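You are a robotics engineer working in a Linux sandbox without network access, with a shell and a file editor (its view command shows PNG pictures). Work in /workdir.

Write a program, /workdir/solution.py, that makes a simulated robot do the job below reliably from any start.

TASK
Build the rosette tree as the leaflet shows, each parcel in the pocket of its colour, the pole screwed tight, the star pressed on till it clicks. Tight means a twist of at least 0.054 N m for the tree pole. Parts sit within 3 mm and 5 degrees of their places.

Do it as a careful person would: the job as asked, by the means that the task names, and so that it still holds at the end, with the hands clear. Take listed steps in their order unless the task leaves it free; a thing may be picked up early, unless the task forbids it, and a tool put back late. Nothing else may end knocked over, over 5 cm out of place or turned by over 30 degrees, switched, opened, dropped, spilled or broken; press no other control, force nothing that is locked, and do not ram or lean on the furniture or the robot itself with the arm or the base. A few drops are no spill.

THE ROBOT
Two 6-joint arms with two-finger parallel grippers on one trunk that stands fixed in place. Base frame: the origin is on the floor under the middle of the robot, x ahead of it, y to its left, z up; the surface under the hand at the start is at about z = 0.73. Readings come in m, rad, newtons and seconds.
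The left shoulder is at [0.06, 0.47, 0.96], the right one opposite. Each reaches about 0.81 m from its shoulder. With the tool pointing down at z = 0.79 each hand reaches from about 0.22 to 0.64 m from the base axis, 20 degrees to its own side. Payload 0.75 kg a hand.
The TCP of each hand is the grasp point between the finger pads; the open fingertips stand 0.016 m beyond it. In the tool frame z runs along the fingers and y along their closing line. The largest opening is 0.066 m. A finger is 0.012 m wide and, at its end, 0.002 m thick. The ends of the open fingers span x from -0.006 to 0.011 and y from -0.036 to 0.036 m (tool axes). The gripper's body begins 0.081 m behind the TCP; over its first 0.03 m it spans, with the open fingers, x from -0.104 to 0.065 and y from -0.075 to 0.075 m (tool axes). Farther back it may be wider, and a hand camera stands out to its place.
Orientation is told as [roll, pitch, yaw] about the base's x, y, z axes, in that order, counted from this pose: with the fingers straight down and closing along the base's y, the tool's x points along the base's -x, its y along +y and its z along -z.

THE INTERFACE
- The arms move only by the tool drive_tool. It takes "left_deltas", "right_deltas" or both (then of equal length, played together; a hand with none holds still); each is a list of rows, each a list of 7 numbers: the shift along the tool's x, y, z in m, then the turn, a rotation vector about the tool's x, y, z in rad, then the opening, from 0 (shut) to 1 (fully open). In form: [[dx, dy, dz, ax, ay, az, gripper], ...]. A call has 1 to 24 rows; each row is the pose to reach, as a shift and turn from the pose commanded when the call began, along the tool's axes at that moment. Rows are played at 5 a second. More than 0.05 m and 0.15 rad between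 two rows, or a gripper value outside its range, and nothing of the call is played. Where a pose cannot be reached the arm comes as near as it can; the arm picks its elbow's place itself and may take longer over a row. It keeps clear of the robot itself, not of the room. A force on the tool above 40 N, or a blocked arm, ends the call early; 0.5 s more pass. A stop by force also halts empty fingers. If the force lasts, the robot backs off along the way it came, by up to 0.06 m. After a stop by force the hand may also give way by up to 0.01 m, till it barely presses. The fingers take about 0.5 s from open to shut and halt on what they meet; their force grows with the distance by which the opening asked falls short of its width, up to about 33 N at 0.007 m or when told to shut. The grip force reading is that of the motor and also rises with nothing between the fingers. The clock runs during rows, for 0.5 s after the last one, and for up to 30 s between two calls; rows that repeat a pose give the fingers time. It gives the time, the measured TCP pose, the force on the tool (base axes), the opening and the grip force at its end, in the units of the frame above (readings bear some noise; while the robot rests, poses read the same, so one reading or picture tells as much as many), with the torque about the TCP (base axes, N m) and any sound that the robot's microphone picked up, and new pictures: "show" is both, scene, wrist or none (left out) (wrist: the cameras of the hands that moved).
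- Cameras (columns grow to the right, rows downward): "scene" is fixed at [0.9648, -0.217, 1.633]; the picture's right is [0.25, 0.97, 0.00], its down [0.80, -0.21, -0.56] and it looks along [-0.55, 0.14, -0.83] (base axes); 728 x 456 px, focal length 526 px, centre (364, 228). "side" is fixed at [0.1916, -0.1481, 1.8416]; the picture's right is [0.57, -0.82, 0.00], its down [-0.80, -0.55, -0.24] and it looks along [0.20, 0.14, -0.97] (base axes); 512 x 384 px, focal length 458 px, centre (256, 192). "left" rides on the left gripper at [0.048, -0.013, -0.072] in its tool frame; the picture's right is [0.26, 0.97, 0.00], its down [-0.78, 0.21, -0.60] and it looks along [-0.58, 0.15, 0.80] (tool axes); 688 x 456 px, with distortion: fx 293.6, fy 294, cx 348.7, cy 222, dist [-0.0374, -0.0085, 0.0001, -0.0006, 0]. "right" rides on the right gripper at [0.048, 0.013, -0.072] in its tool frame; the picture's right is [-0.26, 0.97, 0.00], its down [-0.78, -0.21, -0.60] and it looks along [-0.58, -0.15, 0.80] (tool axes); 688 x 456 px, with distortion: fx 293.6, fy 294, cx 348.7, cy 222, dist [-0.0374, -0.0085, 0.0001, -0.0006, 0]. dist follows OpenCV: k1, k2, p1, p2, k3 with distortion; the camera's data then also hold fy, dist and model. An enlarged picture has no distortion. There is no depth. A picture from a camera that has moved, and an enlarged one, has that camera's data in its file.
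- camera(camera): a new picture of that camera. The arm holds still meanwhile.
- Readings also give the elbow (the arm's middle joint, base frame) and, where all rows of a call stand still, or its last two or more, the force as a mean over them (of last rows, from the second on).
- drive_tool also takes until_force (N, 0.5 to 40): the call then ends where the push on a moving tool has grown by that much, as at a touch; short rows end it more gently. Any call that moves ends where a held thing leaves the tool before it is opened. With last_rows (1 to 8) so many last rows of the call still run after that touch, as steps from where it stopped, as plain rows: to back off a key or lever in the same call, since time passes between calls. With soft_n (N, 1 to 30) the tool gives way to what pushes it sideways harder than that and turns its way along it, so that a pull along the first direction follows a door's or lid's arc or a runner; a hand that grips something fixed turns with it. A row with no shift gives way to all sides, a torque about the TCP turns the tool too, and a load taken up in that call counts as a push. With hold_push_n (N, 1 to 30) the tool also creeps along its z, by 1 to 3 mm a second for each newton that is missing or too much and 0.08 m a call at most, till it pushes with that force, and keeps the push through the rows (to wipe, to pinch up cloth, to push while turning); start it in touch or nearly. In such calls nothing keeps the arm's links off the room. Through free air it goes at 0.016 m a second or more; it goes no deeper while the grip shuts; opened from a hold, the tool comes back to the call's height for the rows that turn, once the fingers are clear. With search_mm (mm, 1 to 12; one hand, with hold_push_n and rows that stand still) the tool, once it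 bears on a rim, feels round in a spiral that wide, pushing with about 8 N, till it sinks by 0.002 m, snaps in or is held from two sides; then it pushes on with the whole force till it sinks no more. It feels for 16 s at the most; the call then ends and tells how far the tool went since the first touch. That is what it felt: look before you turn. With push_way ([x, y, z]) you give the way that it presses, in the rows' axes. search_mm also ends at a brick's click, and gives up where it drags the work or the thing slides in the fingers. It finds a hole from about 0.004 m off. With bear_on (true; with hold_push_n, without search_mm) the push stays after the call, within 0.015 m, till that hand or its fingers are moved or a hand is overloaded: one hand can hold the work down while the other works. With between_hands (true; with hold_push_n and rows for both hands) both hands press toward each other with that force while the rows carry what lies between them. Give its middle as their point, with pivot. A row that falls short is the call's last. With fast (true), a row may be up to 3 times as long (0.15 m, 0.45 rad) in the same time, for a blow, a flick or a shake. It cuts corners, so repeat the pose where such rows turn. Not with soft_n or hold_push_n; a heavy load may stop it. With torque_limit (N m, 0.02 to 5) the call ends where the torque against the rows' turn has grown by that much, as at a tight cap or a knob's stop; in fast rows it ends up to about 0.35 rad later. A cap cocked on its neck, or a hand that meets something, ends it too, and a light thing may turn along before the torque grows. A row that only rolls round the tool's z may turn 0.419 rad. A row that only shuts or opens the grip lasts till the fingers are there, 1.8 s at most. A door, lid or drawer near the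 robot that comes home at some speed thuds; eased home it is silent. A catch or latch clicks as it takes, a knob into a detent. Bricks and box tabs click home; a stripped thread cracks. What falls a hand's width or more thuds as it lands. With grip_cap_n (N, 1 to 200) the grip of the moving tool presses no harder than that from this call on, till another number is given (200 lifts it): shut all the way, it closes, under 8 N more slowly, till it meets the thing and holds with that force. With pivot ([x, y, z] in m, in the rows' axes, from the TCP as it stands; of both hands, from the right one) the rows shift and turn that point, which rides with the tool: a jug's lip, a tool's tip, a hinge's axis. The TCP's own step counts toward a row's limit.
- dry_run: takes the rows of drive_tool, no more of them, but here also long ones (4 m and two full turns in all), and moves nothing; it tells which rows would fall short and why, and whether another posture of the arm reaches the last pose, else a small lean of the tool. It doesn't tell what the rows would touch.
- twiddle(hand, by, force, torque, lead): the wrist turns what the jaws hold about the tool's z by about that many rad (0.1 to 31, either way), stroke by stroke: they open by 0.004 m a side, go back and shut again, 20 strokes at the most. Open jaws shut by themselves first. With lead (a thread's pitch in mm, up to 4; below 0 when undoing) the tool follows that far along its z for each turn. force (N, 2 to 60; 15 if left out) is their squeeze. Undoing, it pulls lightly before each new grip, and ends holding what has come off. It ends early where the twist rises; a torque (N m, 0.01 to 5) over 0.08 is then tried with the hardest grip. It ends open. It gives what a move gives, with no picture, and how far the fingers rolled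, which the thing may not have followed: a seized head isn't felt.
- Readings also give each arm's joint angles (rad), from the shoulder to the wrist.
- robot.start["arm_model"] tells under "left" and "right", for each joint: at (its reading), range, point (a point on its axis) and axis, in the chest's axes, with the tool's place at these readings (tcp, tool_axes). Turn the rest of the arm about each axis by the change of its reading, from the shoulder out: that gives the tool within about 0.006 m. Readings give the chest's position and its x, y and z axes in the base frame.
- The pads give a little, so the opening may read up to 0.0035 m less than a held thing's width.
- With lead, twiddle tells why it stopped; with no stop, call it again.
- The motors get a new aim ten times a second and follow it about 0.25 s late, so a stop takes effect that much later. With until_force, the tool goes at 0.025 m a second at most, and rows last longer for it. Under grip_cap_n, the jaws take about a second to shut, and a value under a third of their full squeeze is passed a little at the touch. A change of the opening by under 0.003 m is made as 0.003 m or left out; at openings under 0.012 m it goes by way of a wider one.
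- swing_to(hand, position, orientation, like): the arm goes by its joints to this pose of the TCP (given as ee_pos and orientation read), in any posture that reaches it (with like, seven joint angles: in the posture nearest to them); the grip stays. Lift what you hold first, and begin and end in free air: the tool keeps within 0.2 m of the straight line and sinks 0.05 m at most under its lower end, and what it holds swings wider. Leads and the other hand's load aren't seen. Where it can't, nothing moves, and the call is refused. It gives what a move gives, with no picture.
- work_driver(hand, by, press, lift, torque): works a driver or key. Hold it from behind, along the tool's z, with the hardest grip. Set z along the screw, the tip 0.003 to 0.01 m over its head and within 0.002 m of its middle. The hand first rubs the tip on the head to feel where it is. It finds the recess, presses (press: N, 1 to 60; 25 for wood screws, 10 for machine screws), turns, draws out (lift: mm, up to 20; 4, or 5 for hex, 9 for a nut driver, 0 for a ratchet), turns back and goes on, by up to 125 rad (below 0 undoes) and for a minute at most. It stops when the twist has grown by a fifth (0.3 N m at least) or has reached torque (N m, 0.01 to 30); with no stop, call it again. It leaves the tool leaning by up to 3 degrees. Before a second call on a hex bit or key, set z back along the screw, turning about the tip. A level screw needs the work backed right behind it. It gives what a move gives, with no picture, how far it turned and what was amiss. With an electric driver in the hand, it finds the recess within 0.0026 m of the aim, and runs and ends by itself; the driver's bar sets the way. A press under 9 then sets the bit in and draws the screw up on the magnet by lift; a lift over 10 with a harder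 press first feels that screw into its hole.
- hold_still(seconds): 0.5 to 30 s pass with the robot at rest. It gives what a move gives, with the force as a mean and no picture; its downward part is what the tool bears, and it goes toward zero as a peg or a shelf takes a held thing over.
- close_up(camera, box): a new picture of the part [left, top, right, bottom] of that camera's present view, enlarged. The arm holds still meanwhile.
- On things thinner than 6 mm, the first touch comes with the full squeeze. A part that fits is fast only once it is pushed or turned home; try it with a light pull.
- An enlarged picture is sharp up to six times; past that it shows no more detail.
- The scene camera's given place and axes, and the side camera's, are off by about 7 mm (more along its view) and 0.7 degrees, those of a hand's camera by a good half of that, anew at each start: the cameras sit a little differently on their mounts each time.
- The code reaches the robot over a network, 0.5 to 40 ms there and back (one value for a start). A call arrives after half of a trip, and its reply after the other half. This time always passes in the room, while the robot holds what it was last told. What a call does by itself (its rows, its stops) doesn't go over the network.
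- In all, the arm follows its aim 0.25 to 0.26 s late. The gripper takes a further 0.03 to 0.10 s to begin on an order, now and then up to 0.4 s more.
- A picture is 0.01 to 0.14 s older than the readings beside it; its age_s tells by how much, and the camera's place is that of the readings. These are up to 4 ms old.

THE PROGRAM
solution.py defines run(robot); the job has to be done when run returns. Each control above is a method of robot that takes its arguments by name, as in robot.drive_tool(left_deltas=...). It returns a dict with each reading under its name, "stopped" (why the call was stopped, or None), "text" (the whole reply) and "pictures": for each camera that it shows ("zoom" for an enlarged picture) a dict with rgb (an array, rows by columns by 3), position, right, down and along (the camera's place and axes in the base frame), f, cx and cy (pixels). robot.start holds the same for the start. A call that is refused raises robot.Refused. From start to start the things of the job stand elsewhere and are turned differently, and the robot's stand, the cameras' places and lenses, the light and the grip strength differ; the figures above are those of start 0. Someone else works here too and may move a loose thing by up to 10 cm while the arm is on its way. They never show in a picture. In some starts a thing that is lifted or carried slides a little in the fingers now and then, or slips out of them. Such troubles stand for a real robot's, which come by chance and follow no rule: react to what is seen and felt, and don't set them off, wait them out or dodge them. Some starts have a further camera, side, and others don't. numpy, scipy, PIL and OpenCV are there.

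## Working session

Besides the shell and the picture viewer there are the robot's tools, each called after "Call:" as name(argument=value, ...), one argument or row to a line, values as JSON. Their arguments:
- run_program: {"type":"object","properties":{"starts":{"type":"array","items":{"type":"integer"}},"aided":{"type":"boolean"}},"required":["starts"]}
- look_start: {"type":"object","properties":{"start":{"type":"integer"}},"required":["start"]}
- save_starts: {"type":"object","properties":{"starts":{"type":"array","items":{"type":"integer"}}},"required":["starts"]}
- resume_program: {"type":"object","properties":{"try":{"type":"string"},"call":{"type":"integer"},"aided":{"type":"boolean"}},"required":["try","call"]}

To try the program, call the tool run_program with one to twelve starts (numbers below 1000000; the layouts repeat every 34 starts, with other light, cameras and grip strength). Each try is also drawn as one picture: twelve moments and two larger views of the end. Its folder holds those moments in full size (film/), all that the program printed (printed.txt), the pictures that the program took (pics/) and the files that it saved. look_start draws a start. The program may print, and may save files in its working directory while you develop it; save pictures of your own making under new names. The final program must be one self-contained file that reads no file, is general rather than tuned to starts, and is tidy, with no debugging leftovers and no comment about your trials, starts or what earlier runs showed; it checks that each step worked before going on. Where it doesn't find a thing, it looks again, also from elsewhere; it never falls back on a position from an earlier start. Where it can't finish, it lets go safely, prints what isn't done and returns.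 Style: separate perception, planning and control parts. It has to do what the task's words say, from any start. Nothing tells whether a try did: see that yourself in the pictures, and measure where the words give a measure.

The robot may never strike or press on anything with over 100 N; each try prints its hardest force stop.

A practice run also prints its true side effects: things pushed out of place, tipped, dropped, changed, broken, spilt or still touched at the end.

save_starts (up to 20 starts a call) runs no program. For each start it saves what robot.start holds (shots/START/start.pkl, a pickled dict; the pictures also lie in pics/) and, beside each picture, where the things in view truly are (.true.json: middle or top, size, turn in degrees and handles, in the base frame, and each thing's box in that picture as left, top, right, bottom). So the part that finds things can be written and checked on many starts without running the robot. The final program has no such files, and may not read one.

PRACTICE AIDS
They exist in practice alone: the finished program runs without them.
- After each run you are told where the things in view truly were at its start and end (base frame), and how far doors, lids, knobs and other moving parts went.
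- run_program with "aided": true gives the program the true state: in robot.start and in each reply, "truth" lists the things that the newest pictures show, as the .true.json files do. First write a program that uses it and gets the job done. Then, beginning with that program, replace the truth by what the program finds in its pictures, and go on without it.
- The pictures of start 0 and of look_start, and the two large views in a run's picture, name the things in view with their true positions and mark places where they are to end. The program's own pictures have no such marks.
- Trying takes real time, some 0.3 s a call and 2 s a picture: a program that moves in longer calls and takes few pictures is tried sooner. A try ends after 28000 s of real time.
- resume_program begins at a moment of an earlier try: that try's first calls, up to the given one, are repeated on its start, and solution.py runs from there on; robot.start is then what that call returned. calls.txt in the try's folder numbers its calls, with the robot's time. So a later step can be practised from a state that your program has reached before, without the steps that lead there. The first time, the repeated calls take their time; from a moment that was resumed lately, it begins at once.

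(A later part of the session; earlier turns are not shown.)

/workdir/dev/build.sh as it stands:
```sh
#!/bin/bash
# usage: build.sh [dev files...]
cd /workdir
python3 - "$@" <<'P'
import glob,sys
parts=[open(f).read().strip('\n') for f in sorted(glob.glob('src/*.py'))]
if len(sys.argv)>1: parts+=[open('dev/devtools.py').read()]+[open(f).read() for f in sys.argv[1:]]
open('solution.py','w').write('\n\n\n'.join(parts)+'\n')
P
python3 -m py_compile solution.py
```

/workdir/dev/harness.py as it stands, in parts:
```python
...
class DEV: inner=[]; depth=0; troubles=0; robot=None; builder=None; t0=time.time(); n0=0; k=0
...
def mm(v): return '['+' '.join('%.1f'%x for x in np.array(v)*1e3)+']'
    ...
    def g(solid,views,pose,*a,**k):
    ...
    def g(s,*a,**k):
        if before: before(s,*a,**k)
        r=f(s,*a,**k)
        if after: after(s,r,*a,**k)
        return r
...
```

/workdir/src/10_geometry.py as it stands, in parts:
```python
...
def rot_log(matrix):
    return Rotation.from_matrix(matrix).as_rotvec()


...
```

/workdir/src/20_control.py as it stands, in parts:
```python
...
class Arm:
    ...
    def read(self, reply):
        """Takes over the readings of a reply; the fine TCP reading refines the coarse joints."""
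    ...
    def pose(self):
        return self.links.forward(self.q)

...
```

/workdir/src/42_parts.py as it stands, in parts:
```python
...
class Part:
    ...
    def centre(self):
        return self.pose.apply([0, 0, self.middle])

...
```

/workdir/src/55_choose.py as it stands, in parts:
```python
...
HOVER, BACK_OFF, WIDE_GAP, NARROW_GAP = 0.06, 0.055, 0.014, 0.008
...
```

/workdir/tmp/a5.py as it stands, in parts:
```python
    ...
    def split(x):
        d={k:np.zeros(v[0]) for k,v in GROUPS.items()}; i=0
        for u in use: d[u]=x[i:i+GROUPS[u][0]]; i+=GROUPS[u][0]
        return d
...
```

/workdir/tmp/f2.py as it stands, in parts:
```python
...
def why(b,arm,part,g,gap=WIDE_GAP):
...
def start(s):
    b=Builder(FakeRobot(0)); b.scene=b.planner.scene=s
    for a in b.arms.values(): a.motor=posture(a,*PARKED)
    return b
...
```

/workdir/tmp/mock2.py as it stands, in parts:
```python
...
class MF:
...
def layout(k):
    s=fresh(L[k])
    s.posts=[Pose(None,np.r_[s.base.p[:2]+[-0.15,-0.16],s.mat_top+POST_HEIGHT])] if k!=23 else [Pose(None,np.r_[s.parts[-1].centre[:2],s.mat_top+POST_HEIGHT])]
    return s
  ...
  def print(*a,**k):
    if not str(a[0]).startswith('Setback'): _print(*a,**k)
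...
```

Call:
run_program(
  starts=[340,342,343,344,348,349,350,351,360,363,365,366],
)

```text
start 340: the program ran to its end; ended at 1943 s after 1585 calls; force stops 0; side effects: none; picture: runs/066_start340/film.png
truly, at the start (base frame, m): red toy parcel middle [0.318, -0.072, 0.751], turned -155.0 degrees; blue toy parcel middle [0.427, -0.046, 0.751], turned -165.0 degrees; red toy parcel middle [0.321, -0.022, 0.751], turned -6.0 degrees; blue toy parcel middle [0.343, -0.232, 0.751], turned 9.0 degrees; tree trunk middle [0.616, 0.114, 0.764], turned 150.0 degrees; giant green rosette middle [0.578, 0.24, 0.751], turned 95.0 degrees; red spacer bead middle [0.413, 0.221, 0.744], turned 21.0 degrees; huge cream rosette middle [0.611, -0.36, 0.751], turned 88.0 degrees; red spacer bead middle [0.328, 0.241, 0.744], turned -9.0 degrees; large green rosette middle [0.492, -0.217, 0.75], turned -90.0 degrees; red spacer bead middle [0.337, 0.279, 0.744], turned -85.0 degrees; medium cream rosette middle [0.428, 0.086, 0.75], turned 88.0 degrees; red spacer bead middle [0.412, -0.005, 0.744], turned -90.0 degrees; small green rosette middle [0.464, -0.419, 0.747], turned 159.0 degrees; red spacer bead middle [0.386, -0.063, 0.744], turned 180.0 degrees; little cream rosette middle [0.445, 0.31, 0.745], turned -69.0 degrees
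truly, at the end (base frame, m): red toy parcel middle [0.487, -0.024, 0.765], turned 179.0 degrees; blue toy parcel middle [0.486, -0.095, 0.765], turned 179.0 degrees; red toy parcel middle [0.557, -0.096, 0.765], turned -91.0 degrees; blue toy parcel middle [0.558, -0.025, 0.765], turned -1.0 degrees; tree trunk middle [0.522, -0.06, 0.786], turned 88.0 degrees; giant green rosette middle [0.521, -0.06, 0.814], turned 47.0 degrees; huge cream rosette middle [0.522, -0.06, 0.839], turned 127.0 degrees; red spacer bead middle [0.522, -0.06, 0.93], turned 39.0 degrees; large green rosette middle [0.522, -0.06, 0.864], turned -116.0 degrees; red spacer bead middle [0.521, -0.06, 0.905], turned -54.0 degrees; medium cream rosette middle [0.522, -0.06, 0.889], turned 128.0 degrees; red spacer bead middle [0.521, -0.06, 0.88], turned -142.0 degrees; small green rosette middle [0.522, -0.059, 0.914], turned 174.0 degrees; red spacer bead middle [0.521, -0.06, 0.856], turned 115.0 degrees; little cream rosette middle [0.522, -0.06, 0.94], turned -96.0 degrees; red spacer bead middle [0.522, -0.06, 0.831], turned -114.0 degrees
Setback: the blue parcel does not go into its pocket.
The pole is screwed in with about 0.126 N m.
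Setback: the red bead does not lie as it was seen.
The tree is built.

start 342: the program ran to its end; ended at 2004 s after 1563 calls; force stops 0; side effects: none; picture: runs/066_start342/film.png
truly, at the start (base frame, m): red toy parcel middle [0.304, -0.143, 0.751], turned -95.0 degrees; blue toy parcel middle [0.337, 0.058, 0.751], turned 92.0 degrees; red toy parcel middle [0.341, -0.006, 0.751], turned 98.0 degrees; blue toy parcel middle [0.611, -0.047, 0.751], turned -10.0 degrees; tree trunk middle [0.627, 0.187, 0.764], turned -17.0 degrees; giant green rosette middle [0.635, 0.319, 0.751], turned -116.0 degrees; red spacer bead middle [0.349, 0.302, 0.744], turned 139.0 degrees; huge cream rosette middle [0.601, -0.336, 0.751], turned 57.0 degrees; red spacer bead middle [0.473, 0.343, 0.74], turned 124.0 degrees; large green rosette middle [0.492, -0.167, 0.75], turned -90.0 degrees; red spacer bead middle [0.49, 0.411, 0.735], turned 88.0 degrees; medium cream rosette middle [0.492, 0.14, 0.75], turned -90.0 degrees; red spacer bead middle [0.412, 0.045, 0.744], turned -90.0 degrees; small green rosette middle [0.444, -0.352, 0.75], turned -143.0 degrees; red spacer bead middle [0.354, 0.103, 0.744], turned -29.0 degrees; little cream rosette middle [0.316, 0.17, 0.749], turned 178.0 degrees
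truly, at the end (base frame, m): red toy parcel middle [0.487, 0.026, 0.765], turned -90.0 degrees; blue toy parcel middle [0.558, 0.026, 0.765], turned 90.0 degrees; red toy parcel middle [0.557, -0.045, 0.765], turned 0.0 degrees; blue toy parcel middle [0.487, -0.045, 0.765], turned -90.0 degrees; tree trunk middle [0.522, -0.009, 0.786], turned -97.0 degrees; giant green rosette middle [0.522, -0.009, 0.814], turned -143.0 degrees; red spacer bead middle [0.522, -0.01, 0.855], turned 127.0 degrees; huge cream rosette middle [0.522, -0.009, 0.839], turned 39.0 degrees; red spacer bead middle [0.522, -0.01, 0.955], turned -9.0 degrees; large green rosette middle [0.522, -0.01, 0.864], turned -143.0 degrees; medium cream rosette middle [0.522, -0.009, 0.889], turned -97.0 degrees; red spacer bead middle [0.522, -0.01, 0.93], turned -67.0 degrees; small green rosette middle [0.522, -0.01, 0.914], turned -129.0 degrees; red spacer bead middle [0.522, -0.01, 0.88], turned -8.0 degrees; little cream rosette middle [0.522, -0.009, 0.94], turned -142.0 degrees; red spacer bead middle [0.522, -0.009, 0.905], turned -52.0 degrees
The pole is screwed in with about 0.113 N m.
Setback: the red bead does not sit in its place.
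The tree is built.

start 343: the program ran to its end; ended at 2034 s after 1591 calls; force stops 0; side effects: none; picture: runs/066_start343/film.png
truly, at the start (base frame, m): red toy parcel middle [0.36, -0.045, 0.751], turned 138.0 degrees; blue toy parcel middle [0.41, 0.05, 0.751], turned 132.0 degrees; red toy parcel middle [0.304, 0.112, 0.751], turned 97.0 degrees; blue toy parcel middle [0.405, -0.138, 0.751], turned -164.0 degrees; tree trunk middle [0.568, 0.137, 0.764], turned 136.0 degrees; giant green rosette middle [0.589, 0.347, 0.75], turned 149.0 degrees; red spacer bead middle [0.292, 0.214, 0.741], turned -148.0 degrees; huge cream rosette middle [0.635, -0.324, 0.751], turned -113.0 degrees; red spacer bead middle [0.384, 0.227, 0.744], turned -6.0 degrees; large green rosette middle [0.492, -0.167, 0.75], turned -90.0 degrees; red spacer bead middle [0.307, 0.295, 0.744], turned -32.0 degrees; medium cream rosette middle [0.492, 0.14, 0.75], turned -90.0 degrees; red spacer bead middle [0.411, 0.102, 0.744], turned -67.0 degrees; small green rosette middle [0.454, -0.294, 0.75], turned 75.0 degrees; red spacer bead middle [0.402, -0.001, 0.744], turned -95.0 degrees; little cream rosette middle [0.418, 0.354, 0.746], turned 117.0 degrees
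truly, at the end (base frame, m): red toy parcel middle [0.487, 0.026, 0.765], turned 89.0 degrees; blue toy parcel middle [0.559, 0.025, 0.765], turned -91.0 degrees; red toy parcel middle [0.557, -0.046, 0.765], turned -1.0 degrees; blue toy parcel middle [0.486, -0.045, 0.765], turned 179.0 degrees; tree trunk middle [0.522, -0.009, 0.786], turned 38.0 degrees; giant green rosette middle [0.522, -0.009, 0.814], turned 96.0 degrees; red spacer bead middle [0.522, -0.01, 0.955], turned -31.0 degrees; huge cream rosette middle [0.522, -0.009, 0.839], turned -142.0 degrees; red spacer bead middle [0.522, -0.01, 0.905], turned -43.0 degrees; large green rosette middle [0.522, -0.01, 0.864], turned -139.0 degrees; red spacer bead middle [0.522, -0.01, 0.88], turned -55.0 degrees; medium cream rosette middle [0.522, -0.01, 0.889], turned -96.0 degrees; red spacer bead middle [0.522, -0.01, 0.831], turned -97.0 degrees; small green rosette middle [0.522, -0.01, 0.914], turned 83.0 degrees; red spacer bead middle [0.522, -0.009, 0.93], turned -50.0 degrees; little cream rosette middle [0.522, -0.01, 0.94], turned 83.0 degrees
Setback: the red parcel does not lie as it was seen.
Setback: the pole's stud does not go into the base.
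The pole is screwed in with about 0.097 N m.
Setback: the red bead has shifted.
The tree is built.

start 344: the program ran to its end; ended at 2093 s after 1647 calls; force stops 0; side effects: none; picture: runs/066_start344/film.png
truly, at the start (base frame, m): red toy parcel middle [0.278, -0.178, 0.751], turned -133.0 degrees; blue toy parcel middle [0.282, -0.124, 0.751], turned 13.0 degrees; red toy parcel middle [0.378, -0.165, 0.751], turned -109.0 degrees; blue toy parcel middle [0.321, -0.228, 0.751], turned 67.0 degrees; tree trunk middle [0.63, 0.119, 0.764], turned 156.0 degrees; giant green rosette middle [0.532, 0.102, 0.751], turned -90.0 degrees; red spacer bead middle [0.298, 0.171, 0.744], turned -7.0 degrees; huge cream rosette middle [0.564, -0.487, 0.751], turned -60.0 degrees; red spacer bead middle [0.366, 0.246, 0.735], turned 133.0 degrees; large green rosette middle [0.442, -0.317, 0.75], turned -90.0 degrees; red spacer bead middle [0.35, 0.047, 0.744], turned 17.0 degrees; medium cream rosette middle [0.442, -0.01, 0.75], turned -90.0 degrees; red spacer bead middle [0.325, -0.112, 0.744], turned 172.0 degrees; small green rosette middle [0.299, -0.425, 0.75], turned -74.0 degrees; red spacer bead middle [0.367, -0.037, 0.744], turned 31.0 degrees; little cream rosette middle [0.373, 0.136, 0.749], turned 147.0 degrees
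truly, at the end (base frame, m): red toy parcel middle [0.508, -0.196, 0.765], turned 89.0 degrees; blue toy parcel middle [0.436, -0.194, 0.765], turned -91.0 degrees; red toy parcel middle [0.437, -0.124, 0.765], turned -91.0 degrees; blue toy parcel middle [0.508, -0.124, 0.765], turned 89.0 degrees; tree trunk middle [0.472, -0.16, 0.786], turned -10.0 degrees; giant green rosette middle [0.472, -0.16, 0.814], turned 157.0 degrees; red spacer bead middle [0.472, -0.16, 0.93], turned -51.0 degrees; huge cream rosette middle [0.472, -0.16, 0.839], turned -69.0 degrees; red spacer bead middle [0.472, -0.159, 0.955], turned 7.0 degrees; large green rosette middle [0.472, -0.159, 0.864], turned -112.0 degrees; red spacer bead middle [0.472, -0.16, 0.88], turned 24.0 degrees; medium cream rosette middle [0.472, -0.16, 0.889], turned -87.0 degrees; red spacer bead middle [0.472, -0.16, 0.831], turned 174.0 degrees; small green rosette middle [0.472, -0.159, 0.914], turned -97.0 degrees; red spacer bead middle [0.472, -0.159, 0.905], turned 55.0 degrees; little cream rosette middle [0.472, -0.16, 0.94], turned 124.0 degrees
The pole is screwed in with about 0.106 N m.
Setback: the little cream rosette does not sit well in the hand.
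Setback: the little cream rosette does not sit well in the hand.
The tree is built.

start 348: the program ran to its end; ended at 1761 s after 1679 calls; force stops 0; side effects: none; picture: runs/066_start348/film.png
truly, at the start (base frame, m): red toy parcel middle [0.4, -0.055, 0.751], turned -57.0 degrees; blue toy parcel middle [0.314, 0.113, 0.751], turned -72.0 degrees; red toy parcel middle [0.301, 0.001, 0.751], turned -59.0 degrees; blue toy parcel middle [0.624, -0.02, 0.751], turned -53.0 degrees; tree trunk middle [0.576, 0.132, 0.764], turned 25.0 degrees; giant green rosette middle [0.637, 0.313, 0.751], turned 76.0 degrees; red spacer bead middle [0.47, 0.341, 0.74], turned 163.0 degrees; huge cream rosette middle [0.585, -0.364, 0.75], turned 128.0 degrees; red spacer bead middle [0.37, 0.238, 0.744], turned 103.0 degrees; large green rosette middle [0.507, -0.175, 0.75], turned 171.0 degrees; red spacer bead middle [0.422, 0.349, 0.735], turned 46.0 degrees; medium cream rosette middle [0.428, 0.133, 0.75], turned -177.0 degrees; red spacer bead middle [0.505, 0.109, 0.744], turned 51.0 degrees; small green rosette middle [0.439, -0.333, 0.75], turned 79.0 degrees; red spacer bead middle [0.346, 0.057, 0.744], turned -22.0 degrees; little cream rosette middle [0.331, 0.306, 0.749], turned -75.0 degrees
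truly, at the end (base frame, m): red toy parcel middle [0.4, -0.055, 0.751], turned -57.0 degrees; blue toy parcel middle [0.557, 0.027, 0.765], turned 90.0 degrees; red toy parcel middle [0.557, -0.046, 0.765], turned 180.0 degrees; blue toy parcel middle [0.624, -0.02, 0.751], turned -53.0 degrees; tree trunk middle [0.576, 0.132, 0.764], turned 25.0 degrees; giant green rosette middle [0.637, 0.313, 0.751], turned 76.0 degrees; huge cream rosette middle [0.585, -0.365, 0.75], turned 128.0 degrees; red spacer bead middle [0.37, 0.238, 0.744], turned 103.0 degrees; large green rosette middle [0.507, -0.175, 0.75], turned 171.0 degrees; red spacer bead middle [0.422, 0.349, 0.735], turned 46.0 degrees; medium cream rosette middle [0.428, 0.133, 0.75], turned -177.0 degrees; red spacer bead middle [0.505, 0.109, 0.744], turned 51.0 degrees; small green rosette middle [0.439, -0.333, 0.75], turned 79.0 degrees; red spacer bead middle [0.346, 0.057, 0.744], turned -22.0 degrees; little cream rosette middle [0.331, 0.306, 0.749], turned -75.0 degrees; red spacer bead middle [0.323, -0.165, 0.744], turned 45.0 degrees
Setback: there is no way to bring the blue parcel.
Setback: there is no way to bring the blue parcel.
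Setback: there is no way to bring the blue parcel.
Setback: there is no way to bring the blue parcel.
Setback: there is no way to bring the blue parcel.
Setback: there is no way to bring the blue parcel.
Setback: there is no way to bring the blue parcel.
Setback: there is no way to bring the blue parcel.
Setback: there is no way to bring the blue parcel.
Setback: there is no way to bring the blue parcel.
Setback: there is no way to bring the blue parcel.
Setback: there is no way to bring the blue parcel.
Setback: there is no way to bring the blue parcel.
Setback: there is no way to bring the blue parcel.
Setback: there is no way to bring the blue parcel.
Setback: there is no way to bring the blue parcel.
Setback: there is no way to bring the blue parcel.
Not done (there is no way to bring the blue parcel); not in place: red parcel, blue parcel, wood pole, brown trunk, giant green rosette, red bead, huge cream rosette, red bead, large green rosette, red bead, medium cream rosette, red bead, small green rosette, red bead, little cream rosette, red bead, tiny green rosette, gold star

start 349: the program ran to its end; ended at 2210 s after 1797 calls; force stops 0; side effects: none; picture: runs/066_start349/film.png
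truly, at the start (base frame, m): red toy parcel middle [0.363, -0.123, 0.751], turned -87.0 degrees; blue toy parcel middle [0.29, 0.048, 0.751], turned 27.0 degrees; red toy parcel middle [0.355, 0.052, 0.751], turned -77.0 degrees; blue toy parcel middle [0.361, -0.247, 0.751], turned 113.0 degrees; tree trunk middle [0.525, 0.049, 0.764], turned 171.0 degrees; giant green rosette middle [0.56, 0.269, 0.751], turned -113.0 degrees; red spacer bead middle [0.309, 0.263, 0.744], turned 103.0 degrees; huge cream rosette middle [0.518, -0.436, 0.748], turned -173.0 degrees; red spacer bead middle [0.432, 0.357, 0.735], turned -63.0 degrees; large green rosette middle [0.442, -0.217, 0.75], turned -90.0 degrees; red spacer bead middle [0.256, 0.132, 0.744], turned 53.0 degrees; medium cream rosette middle [0.378, 0.153, 0.75], turned 150.0 degrees; red spacer bead middle [0.362, -0.005, 0.744], turned -90.0 degrees; small green rosette middle [0.383, -0.42, 0.747], turned 13.0 degrees; red spacer bead middle [0.362, -0.06, 0.744], turned -90.0 degrees; little cream rosette middle [0.402, 0.261, 0.749], turned -91.0 degrees
truly, at the end (base frame, m): red toy parcel middle [0.437, -0.024, 0.765], turned -91.0 degrees; blue toy parcel middle [0.508, -0.025, 0.765], turned -91.0 degrees; red toy parcel middle [0.507, -0.095, 0.765], turned 179.0 degrees; blue toy parcel middle [0.437, -0.095, 0.765], turned 179.0 degrees; tree trunk middle [0.473, -0.059, 0.786], turned -178.0 degrees; giant green rosette middle [0.473, -0.059, 0.814], turned -141.0 degrees; red spacer bead middle [0.472, -0.059, 0.855], turned 83.0 degrees; huge cream rosette middle [0.472, -0.06, 0.839], turned -144.0 degrees; red spacer bead middle [0.472, -0.059, 0.831], turned -98.0 degrees; large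 green rosette middle [0.472, -0.06, 0.864], turned -36.0 degrees; red spacer bead middle [0.472, -0.06, 0.905], turned 124.0 degrees; medium cream rosette middle [0.473, -0.06, 0.889], turned 165.0 degrees; red spacer bead middle [0.472, -0.06, 0.93], turned -35.0 degrees; small green rosette middle [0.472, -0.06, 0.914], turned 93.0 degrees; red spacer bead middle [0.472, -0.06, 0.88], turned -48.0 degrees; little cream rosette middle [0.472, -0.059, 0.94], turned -104.0 degrees
Setback: the red parcel does not lie as it was seen.
Setback: the pole's stud does not go into the base.
Setback: the pole's stud does not go into the base.
Setback: the pole's stud does not go into the base.
The pole is screwed in with about 0.125 N m.
The tree is built.

start 350: the program ran to its end; ended at 2003 s after 1555 calls; force stops 0; side effects: none; picture: runs/066_start350/film.png
truly, at the start (base frame, m): red toy parcel middle [0.321, -0.14, 0.751], turned -100.0 degrees; blue toy parcel middle [0.297, 0.035, 0.751], turned -92.0 degrees; red toy parcel middle [0.369, 0.054, 0.751], turned -17.0 degrees; blue toy parcel middle [0.53, -0.199, 0.751], turned 14.0 degrees; tree trunk middle [0.516, 0.035, 0.764], turned 28.0 degrees; giant green rosette middle [0.532, 0.202, 0.751], turned -90.0 degrees; red spacer bead middle [0.401, 0.337, 0.735], turned 162.0 degrees; huge cream rosette middle [0.53, -0.414, 0.75], turned -4.0 degrees; red spacer bead middle [0.47, 0.33, 0.735], turned -156.0 degrees; large green rosette middle [0.442, -0.217, 0.75], turned -90.0 degrees; red spacer bead middle [0.368, 0.109, 0.744], turned 80.0 degrees; medium cream rosette middle [0.442, 0.09, 0.75], turned -90.0 degrees; red spacer bead middle [0.313, -0.031, 0.744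], turned 111.0 degrees; small green rosette middle [0.276, -0.377, 0.75], turned 26.0 degrees; red spacer bead middle [0.255, 0.029, 0.744], turned -144.0 degrees; little cream rosette middle [0.37, 0.207, 0.749], turned 119.0 degrees
truly, at the end (base frame, m): red toy parcel middle [0.437, -0.024, 0.765], turned -1.0 degrees; blue toy parcel middle [0.508, -0.025, 0.765], turned 179.0 degrees; red toy parcel middle [0.507, -0.096, 0.765], turned -91.0 degrees; blue toy parcel middle [0.436, -0.095, 0.765], turned -1.0 degrees; tree trunk middle [0.472, -0.06, 0.786], turned 36.0 degrees; giant green rosette middle [0.472, -0.06, 0.814], turned -175.0 degrees; huge cream rosette middle [0.472, -0.06, 0.839], turned 68.0 degrees; red spacer bead middle [0.472, -0.06, 0.855], turned 126.0 degrees; large green rosette middle [0.472, -0.06, 0.864], turned -62.0 degrees; red spacer bead middle [0.472, -0.06, 0.88], turned 37.0 degrees; medium cream rosette middle [0.472, -0.06, 0.889], turned -143.0 degrees; red spacer bead middle [0.472, -0.059, 0.905], turned 172.0 degrees; small green rosette middle [0.472, -0.06, 0.914], turned 8.0 degrees; red spacer bead middle [0.472, -0.06, 0.93], turned -63.0 degrees; little cream rosette middle [0.472, -0.06, 0.94], turned 128.0 degrees; red spacer bead middle [0.472, -0.06, 0.955], turned 81.0 degrees
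The pole is screwed in with about 0.126 N m.
The tree is built.

start 351: the program ran to its end; ended at 1871 s after 1497 calls; force stops 0; side effects: none; picture: runs/066_start351/film.png
truly, at the start (base frame, m): red toy parcel middle [0.307, -0.022, 0.751], turned 82.0 degrees; blue toy parcel middle [0.366, 0.05, 0.751], turned -135.0 degrees; red toy parcel middle [0.507, 0.083, 0.751], turned -26.0 degrees; blue toy parcel middle [0.359, -0.054, 0.751], turned 130.0 degrees; tree trunk middle [0.562, 0.115, 0.764], turned -136.0 degrees; giant green rosette middle [0.637, 0.317, 0.751], turned -112.0 degrees; red spacer bead middle [0.322, 0.29, 0.744], turned 147.0 degrees; huge cream rosette middle [0.572, -0.349, 0.751], turned -60.0 degrees; red spacer bead middle [0.528, 0.196, 0.744], turned 49.0 degrees; large green rosette middle [0.492, -0.167, 0.75], turned -90.0 degrees; red spacer bead middle [0.416, 0.261, 0.744], turned -80.0 degrees; medium cream rosette middle [0.438, 0.375, 0.746], turned -178.0 degrees; red spacer bead middle [0.413, 0.081, 0.744], turned -95.0 degrees; small green rosette middle [0.424, -0.371, 0.747], turned -156.0 degrees; red spacer bead middle [0.434, -0.015, 0.744], turned -159.0 degrees; little cream rosette middle [0.397, 0.166, 0.749], turned -1.0 degrees
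truly, at the end (base frame, m): red toy parcel middle [0.558, -0.045, 0.765], turned 90.0 degrees; blue toy parcel middle [0.559, 0.025, 0.765], turned 0.0 degrees; red toy parcel middle [0.488, 0.026, 0.765], turned 0.0 degrees; blue toy parcel middle [0.487, -0.046, 0.765], turned 180.0 degrees; tree trunk middle [0.523, -0.01, 0.786], turned -119.0 degrees; giant green rosette middle [0.523, -0.01, 0.814], turned 174.0 degrees; red spacer bead middle [0.523, -0.01, 0.831], turned 128.0 degrees; huge cream rosette middle [0.522, -0.01, 0.839], turned 5.0 degrees; red spacer bead middle [0.523, -0.01, 0.93], turned 36.0 degrees; large green rosette middle [0.522, -0.01, 0.864], turned -83.0 degrees; red spacer bead middle [0.523, -0.01, 0.855], turned -125.0 degrees; medium cream rosette middle [0.522, -0.01, 0.889], turned 99.0 degrees; red spacer bead middle [0.522, -0.01, 0.88], turned -50.0 degrees; small green rosette middle [0.522, -0.01, 0.914], turned -122.0 degrees; red spacer bead middle [0.523, -0.01, 0.955], turned 160.0 degrees; little cream rosette middle [0.523, -0.009, 0.94], turned -6.0 degrees
The pole is screwed in with about 0.126 N m.
Setback: the fingers do not get round the brown trunk.
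Setback: the small green rosette is not in the hand.
The tree is built.

start 360: the program ran to its end; ended at 2138 s after 1690 calls; force stops 0; side effects: none; picture: runs/066_start360/film.png
truly, at the start (base frame, m): red toy parcel middle [0.398, -0.212, 0.751], turned -53.0 degrees; blue toy parcel middle [0.336, 0.028, 0.751], turned -133.0 degrees; red toy parcel middle [0.618, -0.019, 0.751], turned 65.0 degrees; blue toy parcel middle [0.308, -0.107, 0.751], turned -172.0 degrees; tree trunk middle [0.585, 0.097, 0.764], turned -33.0 degrees; giant green rosette middle [0.574, 0.286, 0.751], turned -87.0 degrees; red spacer bead middle [0.381, 0.289, 0.744], turned -164.0 degrees; huge cream rosette middle [0.587, -0.28, 0.751], turned -90.0 degrees; red spacer bead middle [0.299, 0.293, 0.744], turned 93.0 degrees; large green rosette middle [0.492, -0.167, 0.75], turned -90.0 degrees; red spacer bead middle [0.332, 0.241, 0.744], turned 149.0 degrees; medium cream rosette middle [0.442, 0.178, 0.75], turned 83.0 degrees; red spacer bead middle [0.304, 0.105, 0.744], turned -99.0 degrees; small green rosette middle [0.454, -0.345, 0.75], turned -134.0 degrees; red spacer bead middle [0.402, 0.015, 0.744], turned 72.0 degrees; little cream rosette middle [0.45, 0.325, 0.749], turned 157.0 degrees
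truly, at the end (base frame, m): red toy parcel middle [0.558, -0.047, 0.765], turned 180.0 degrees; blue toy parcel middle [0.558, 0.025, 0.765], turned 0.0 degrees; red toy parcel middle [0.487, 0.025, 0.765], turned 90.0 degrees; blue toy parcel middle [0.487, -0.047, 0.765], turned 90.0 degrees; tree trunk middle [0.522, -0.01, 0.786], turned -23.0 degrees; giant green rosette middle [0.522, -0.01, 0.814], turned 177.0 degrees; red spacer bead middle [0.522, -0.01, 0.88], turned 173.0 degrees; huge cream rosette middle [0.522, -0.011, 0.839], turned -141.0 degrees; red spacer bead middle [0.522, -0.011, 0.905], turned 111.0 degrees; large green rosette middle [0.523, -0.01, 0.864], turned -142.0 degrees; red spacer bead middle [0.523, -0.01, 0.831], turned 128.0 degrees; medium cream rosette middle [0.523, -0.011, 0.889], turned 29.0 degrees; small green rosette middle [0.522, -0.011, 0.914], turned -142.0 degrees; red spacer bead middle [0.523, -0.01, 0.93], turned 112.0 degrees; little cream rosette middle [0.523, -0.01, 0.94], turned 125.0 degrees; red spacer bead middle [0.522, -0.01, 0.955], turned -17.0 degrees
Setback: the red parcel does not go into its pocket.
Setback: the red parcel has tipped in the hand.
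Setback: there is no way to bring the red parcel.
Setback: there is no way to bring the red parcel.
The pole is screwed in with about 0.126 N m.
The tree is built.

start 363: the program ran to its end; ended at 2024 s after 1575 calls; force stops 0; side effects: none; picture: runs/066_start363/film.png
truly, at the start (base frame, m): red toy parcel middle [0.306, -0.022, 0.751], turned 149.0 degrees; blue toy parcel middle [0.313, 0.094, 0.751], turned 2.0 degrees; red toy parcel middle [0.347, 0.022, 0.751], turned -85.0 degrees; blue toy parcel middle [0.371, -0.064, 0.751], turned 39.0 degrees; tree trunk middle [0.607, 0.149, 0.764], turned 121.0 degrees; giant green rosette middle [0.591, 0.332, 0.751], turned 178.0 degrees; red spacer bead middle [0.369, 0.167, 0.744], turned 57.0 degrees; huge cream rosette middle [0.649, -0.335, 0.751], turned 96.0 degrees; red spacer bead middle [0.428, 0.128, 0.744], turned -110.0 degrees; large green rosette middle [0.511, -0.158, 0.75], turned -128.0 degrees; red spacer bead middle [0.304, 0.173, 0.744], turned 18.0 degrees; medium cream rosette middle [0.338, 0.351, 0.748], turned 92.0 degrees; red spacer bead middle [0.41, 0.069, 0.744], turned 1.0 degrees; small green rosette middle [0.526, -0.328, 0.75], turned -101.0 degrees; red spacer bead middle [0.511, 0.112, 0.744], turned 38.0 degrees; little cream rosette middle [0.464, 0.284, 0.749], turned 1.0 degrees
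truly, at the end (base frame, m): red toy parcel middle [0.486, 0.025, 0.765], turned 90.0 degrees; blue toy parcel middle [0.557, 0.026, 0.765], turned 90.0 degrees; red toy parcel middle [0.557, -0.045, 0.765], turned -180.0 degrees; blue toy parcel middle [0.487, -0.045, 0.765], turned 0.0 degrees; tree trunk middle [0.521, -0.01, 0.786], turned 38.0 degrees; giant green rosette middle [0.521, -0.01, 0.814], turned 161.0 degrees; red spacer bead middle [0.522, -0.01, 0.855], turned 37.0 degrees; huge cream rosette middle [0.521, -0.01, 0.839], turned 104.0 degrees; red spacer bead middle [0.521, -0.01, 0.88], turned -123.0 degrees; large green rosette middle [0.522, -0.01, 0.864], turned -127.0 degrees; red spacer bead middle [0.522, -0.009, 0.831], turned 30.0 degrees; medium cream rosette middle [0.522, -0.01, 0.889], turned 67.0 degrees; red spacer bead middle [0.522, -0.01, 0.905], turned 35.0 degrees; small green rosette middle [0.522, -0.01, 0.914], turned -38.0 degrees; red spacer bead middle [0.522, -0.01, 0.93], turned 103.0 degrees; little cream rosette middle [0.522, -0.01, 0.94], turned -10.0 degrees
Setback: not all parts have been found.
The pole is screwed in with about 0.114 N m.
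Setback: the medium cream rosette is not in the hand.
Setback: the tiny green rosette has shifted.
The tree is built.

start 365: the program ran to its end; ended at 3546 s after 2866 calls; force stops 0; side effects: none; picture: runs/066_start365/film.png
truly, at the start (base frame, m): red toy parcel middle [0.412, -0.025, 0.751], turned -159.0 degrees; blue toy parcel middle [0.471, -0.007, 0.751], turned 164.0 degrees; red toy parcel middle [0.383, 0.041, 0.751], turned 94.0 degrees; blue toy parcel middle [0.368, -0.089, 0.751], turned -122.0 degrees; tree trunk middle [0.639, 0.382, 0.755], turned -37.0 degrees; giant green rosette middle [0.632, 0.252, 0.751], turned -90.0 degrees; red spacer bead middle [0.456, 0.141, 0.744], turned -147.0 degrees; huge cream rosette middle [0.721, -0.318, 0.751], turned -180.0 degrees; red spacer bead middle [0.352, 0.219, 0.744], turned 104.0 degrees; large green rosette middle [0.542, -0.167, 0.75], turned -90.0 degrees; red spacer bead middle [0.491, 0.376, 0.735], turned -87.0 degrees; medium cream rosette middle [0.542, 0.14, 0.75], turned -90.0 degrees; red spacer bead middle [0.358, -0.005, 0.744], turned 11.0 degrees; small green rosette middle [0.469, -0.345, 0.75], turned -60.0 degrees; red spacer bead middle [0.459, 0.053, 0.744], turned 47.0 degrees; little cream rosette middle [0.479, 0.305, 0.749], turned -132.0 degrees
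truly, at the end (base frame, m): red toy parcel middle [0.608, -0.046, 0.765], turned -180.0 degrees; blue toy parcel middle [0.537, -0.046, 0.765], turned 90.0 degrees; red toy parcel middle [0.536, 0.025, 0.765], turned -180.0 degrees; blue toy parcel middle [0.607, 0.025, 0.765], turned -90.0 degrees; tree trunk middle [0.572, -0.01, 0.786], turned -58.0 degrees; giant green rosette middle [0.572, -0.011, 0.814], turned -119.0 degrees; red spacer bead middle [0.456, 0.141, 0.744], turned -147.0 degrees; huge cream rosette middle [0.571, -0.011, 0.839], turned -172.0 degrees; red spacer bead middle [0.352, 0.219, 0.744], turned 104.0 degrees; large green rosette middle [0.572, -0.01, 0.864], turned -100.0 degrees; red spacer bead middle [0.491, 0.376, 0.735], turned -87.0 degrees; medium cream rosette middle [0.556, 0.118, 0.75], turned 4.0 degrees; red spacer bead middle [0.571, -0.01, 0.856], turned -34.0 degrees; small green rosette middle [0.469, -0.345, 0.75], turned -60.0 degrees; red spacer bead middle [0.572, -0.01, 0.88], turned 76.0 degrees; little cream rosette middle [0.479, 0.305, 0.749], turned -132.0 degrees
The pole is screwed in with about 0.118 N m.
Setback: the medium cream rosette is not in the hand.
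Setback: the medium cream rosette does not lie as it was seen.
Setback: the medium cream rosette does not lie as it was seen.
Setback: the medium cream rosette does not lie as it was seen.
Setback: the medium cream rosette does not lie as it was seen.
Setback: the medium cream rosette does not lie as it was seen.
Setback: the medium cream rosette does not lie as it was seen.
Setback: there is no way to bring the medium cream rosette.
Setback: the medium cream rosette does not lie as it was seen.
Setback: the medium cream rosette does not lie as it was seen.
Setback: the medium cream rosette does not lie as it was seen.
Setback: the medium cream rosette does not lie as it was seen.
Setback: the medium cream rosette does not lie as it was seen.
Setback: there is no way to bring the medium cream rosette.
Setback: the medium cream rosette does not lie as it was seen.
Setback: the medium cream rosette does not lie as it was seen.
Setback: the medium cream rosette does not lie as it was seen.
Not done (the medium cream rosette does not lie as it was seen); not in place: red bead, medium cream rosette, small green rosette, red bead, little cream rosette, red bead, tiny green rosette, gold star

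start 366: the program ran to its end; ended at 2172 s after 1776 calls; force stops 0; side effects: none; picture: runs/066_start366/film.png
truly, at the start (base frame, m): red toy parcel middle [0.361, -0.116, 0.751], turned 3.0 degrees; blue toy parcel middle [0.295, 0.144, 0.751], turned 70.0 degrees; red toy parcel middle [0.342, 0.153, 0.751], turned 16.0 degrees; blue toy parcel middle [0.276, -0.1, 0.751], turned -159.0 degrees; tree trunk middle [0.569, 0.113, 0.764], turned -118.0 degrees; giant green rosette middle [0.577, 0.363, 0.751], turned 103.0 degrees; red spacer bead middle [0.39, 0.325, 0.744], turned 110.0 degrees; huge cream rosette middle [0.571, -0.303, 0.751], turned -72.0 degrees; red spacer bead middle [0.315, 0.247, 0.744], turned 50.0 degrees; large green rosette middle [0.465, -0.123, 0.75], turned 113.0 degrees; red spacer bead middle [0.248, 0.309, 0.744], turned -49.0 degrees; medium cream rosette middle [0.442, 0.19, 0.75], turned -90.0 degrees; red spacer bead middle [0.253, 0.082, 0.744], turned -158.0 degrees; small green rosette middle [0.443, -0.263, 0.75], turned -178.0 degrees; red spacer bead middle [0.364, 0.085, 0.744], turned 139.0 degrees; little cream rosette middle [0.279, 0.388, 0.749], turned 152.0 degrees
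truly, at the end (base frame, m): red toy parcel middle [0.507, 0.004, 0.765], turned -1.0 degrees; blue toy parcel middle [0.508, 0.075, 0.765], turned 89.0 degrees; red toy parcel middle [0.437, 0.076, 0.765], turned -91.0 degrees; blue toy parcel middle [0.436, 0.004, 0.765], turned 179.0 degrees; tree trunk middle [0.471, 0.04, 0.786], turned -146.0 degrees; giant green rosette middle [0.472, 0.04, 0.814], turned 12.0 degrees; red spacer bead middle [0.472, 0.039, 0.856], turned 37.0 degrees; huge cream rosette middle [0.472, 0.04, 0.839], turned -38.0 degrees; red spacer bead middle [0.472, 0.04, 0.93], turned 80.0 degrees; large green rosette middle [0.472, 0.04, 0.864], turned 177.0 degrees; red spacer bead middle [0.472, 0.04, 0.955], turned 5.0 degrees; medium cream rosette middle [0.471, 0.04, 0.889], turned -109.0 degrees; red spacer bead middle [0.472, 0.039, 0.905], turned 129.0 degrees; small green rosette middle [0.472, 0.04, 0.914], turned -173.0 degrees; red spacer bead middle [0.472, 0.04, 0.831], turned 125.0 degrees; little cream rosette middle [0.472, 0.039, 0.94], turned -173.0 degrees
Setback: the blue parcel does not lie as it was seen.
The pole is screwed in with about 0.124 N m.
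Setback: the gold star is not in the hand.
Setback: the gold star does not lie as it was seen.
The tree is built.
```

```bash
cd /workdir; ls runs/066_start365 runs/066_start365/film; ls runs/066_start365/pics | wc -l; ls runs/066_start365/pics | sed -n '1,4p;$p'; grep -n -i -E "thud|left the tool|heard" runs/066_start3{65,66,63,51}/calls.txt | cut -c1-220 | head; sed -n 1,3p runs/066_start365/calls.txt | cut -c1-200
```

```text
runs/066_start365:
calls.txt
film
film.png
pics
printed.txt
solution.py

runs/066_start365/film:
00_0s.png
01_69s.png
02_157s.png
03_302s.png
04_595s.png
05_922s.png
06_1137s.png
07_1556s.png
08_2154s.png
09_2839s.png
10_3147s.png
11_3546s.png
1360
000_left.json
000_left.png
000_right.json
000_right.png
998_zoom.png
1 1.8 s swing_to
2 3.8 s swing_to
3 5.1 s swing_to
```

View /workdir/runs/066_start365/film.png

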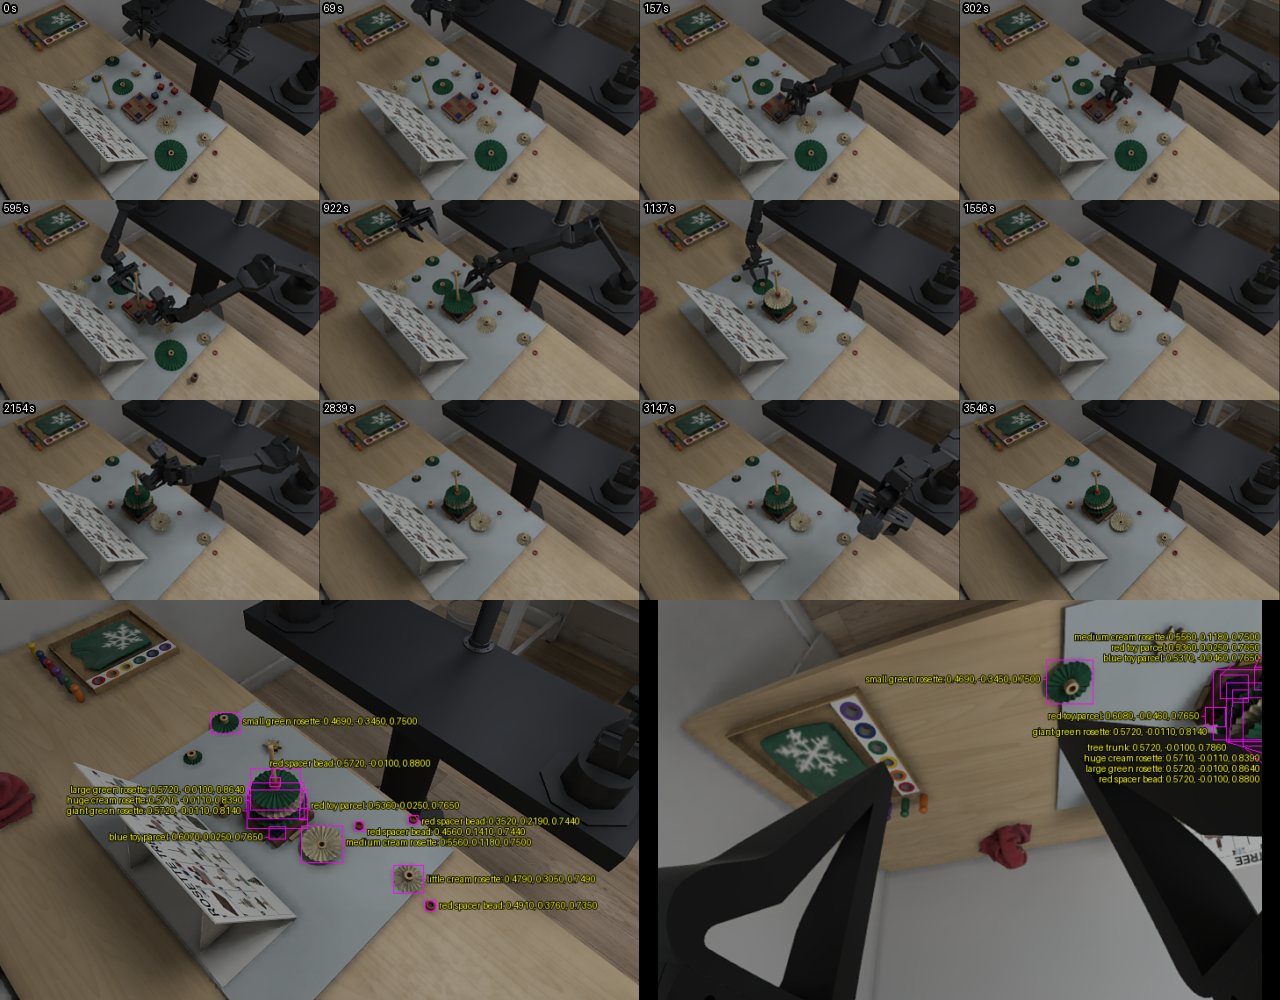

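```bash
cd /workdir && dev/build.sh dev/harness.py && ls dev; python3 - <<'E'
import glob,cv2,numpy as np
fs=sorted(glob.glob('runs/066_start365/pics/*_zoom.png'),key=lambda f:int(f.split('/')[-1].split('_')[0]))
ns=[int(f.split('/')[-1].split('_')[0]) for f in fs]; print(ns[-40:])
sel=[f for f,n in zip(fs,ns) if n>1000][-34:][:18]
ims=[cv2.putText(cv2.resize(cv2.imread(f),(200,133)),f.split('/')[-1][:4],(2,12),0,0.4,(0,255,255)) for f in sel]
cv2.imwrite('tmp/a.png',np.vstack([np.hstack(ims[k:k+6]) for k in range(0,18,6)]))
E
cat > tmp/f4.py <<'E'
exec(open('tmp/f2.py').read())
for k,xy,yaw in ((8,(0.624,-0.020),-53),(20,(0.618,-0.019),65)):
    b=start(layout(k)); S=b.scene; p=max(S.parts[:4],key=lambda p:p.centre[0]); print(k,mm(p.centre),np.degrees(rot_log(p.pose.R)).round(1),'base',mm(S.base.p),'pole',mm(S.pole.pose.p),mm(S.cup.p))
    o=sorted([(x[0],x[1]+' #%d w%.0f'%(i,g.width*1e3)) for a in b.arms.values() for i,g in enumerate(p.grasps) for x in why(b,a,p,g,NARROW_GAP)])[::-1][:20:2]
    print('\n'.join('    %.1f '%(x[0]*1e3)+x[1] for x in o))
E
OMP_NUM_THREADS=1 python3 tmp/f4.py
```

```text
ba0.py
base0.py
build.sh
devtools.py
drops.py
e1.py
e10.py
e11.py
e12.py
e13.py
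e14.py
e15.py
e16.py
e17.py
e2.py
e3.py
e4.py
e5.py
e6.py
e7.py
e8.py
e9.py
exp1.py
exp2.py
harness.py
ik0.py
kin0.py
plot.py
resume.sh
s1.py
s2.py
slips.py
t1.py
t2.py
x5.py
[1993, 1998, 2002, 2006, 2009, 2115, 2119, 2123, 2127, 2130, 2234, 2241, 2246, 2251, 2254, 2360, 2364, 2369, 2373, 2376, 2481, 2486, 2490, 2494, 2498, 2585, 2590, 2595, 2598, 2692, 2696, 2701, 2706, 2710, 2816, 2823, 2828, 2832, 2835, 2941]
8 [623.8 -16.9 749.6] [-0.   0.  37.3] base [522.1 -7.1 759.5] pole [611.2 -112.5 973.7] [608.0 -109.2 769.5]
    -1.1 r l0.80 h20 pc5.4 pole4:-1 #80 w31
    -4.6 r l0.80 h46 pc2.3 pole4:-5 #79 w29
    -5.0 r l0.95 h46 pc3.6 base:1 fence:2 cup:1 pole4:-5 #100 w29
    -5.4 r l0.95 h20 pc2.8 base:-5 pole4:-1 #94 w31
    -5.6 r l0.95 h46 pc3.5 base:2 pole4:-6 #93 w29
    -5.7 r l0.95 h46 pc3.2 base:-0 fence:1 cup:1 pole4:-6 #86 w29
    -6.2 r l0.80 h37 pc1.4 pole4:-6 #77 w26
    -6.4 r l0.80 h54 pc3.5 pole4:-6 #81 w31
    -6.6 r l0.95 h54 pc1.7 base:1 cup:2 pole4:-7 #102 w31
    -6.7 r l0.95 h54 pc2.1 pole4:-7 #95 w31
20 [621.9 -16.3 750.3] [-0.   0.  64.6] base [526.2 -7.5 760.1] pole [613.8 -111.6 975.4] [612.5 -107.6 770.1]
    0.6 r l0.80 h20 pc5.6 pole4:1 #178 w37
    0.5 r l0.87 h20 pc2.8 base:3 pole4:0 #181 w37
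    -4.0 r l0.80 h36 pc2.5 base:3 pole4:-4 #68 w35
    -4.2 r l0.80 h36 pc1.1 base:2 pole4:-4 #82 w35
    -4.7 r l0.80 h47 pc3.3 pole4:-5 #73 w31
    -4.7 r l0.80 h47 pc2.1 base:2 pole4:-5 #80 w31
    -4.8 r l0.80 h47 pc3.2 base:2 pole4:-5 #66 w31
    -4.8 r l0.95 h26 pc1.6 base:-5 pole4:-4 #185 w37
    -4.9 r l0.95 h20 pc1.3 base:-5 pole4:3 #184 w37
    -4.9 r l0.87 h26 pc1.2 base:4 pole4:-5 #182 w37
```

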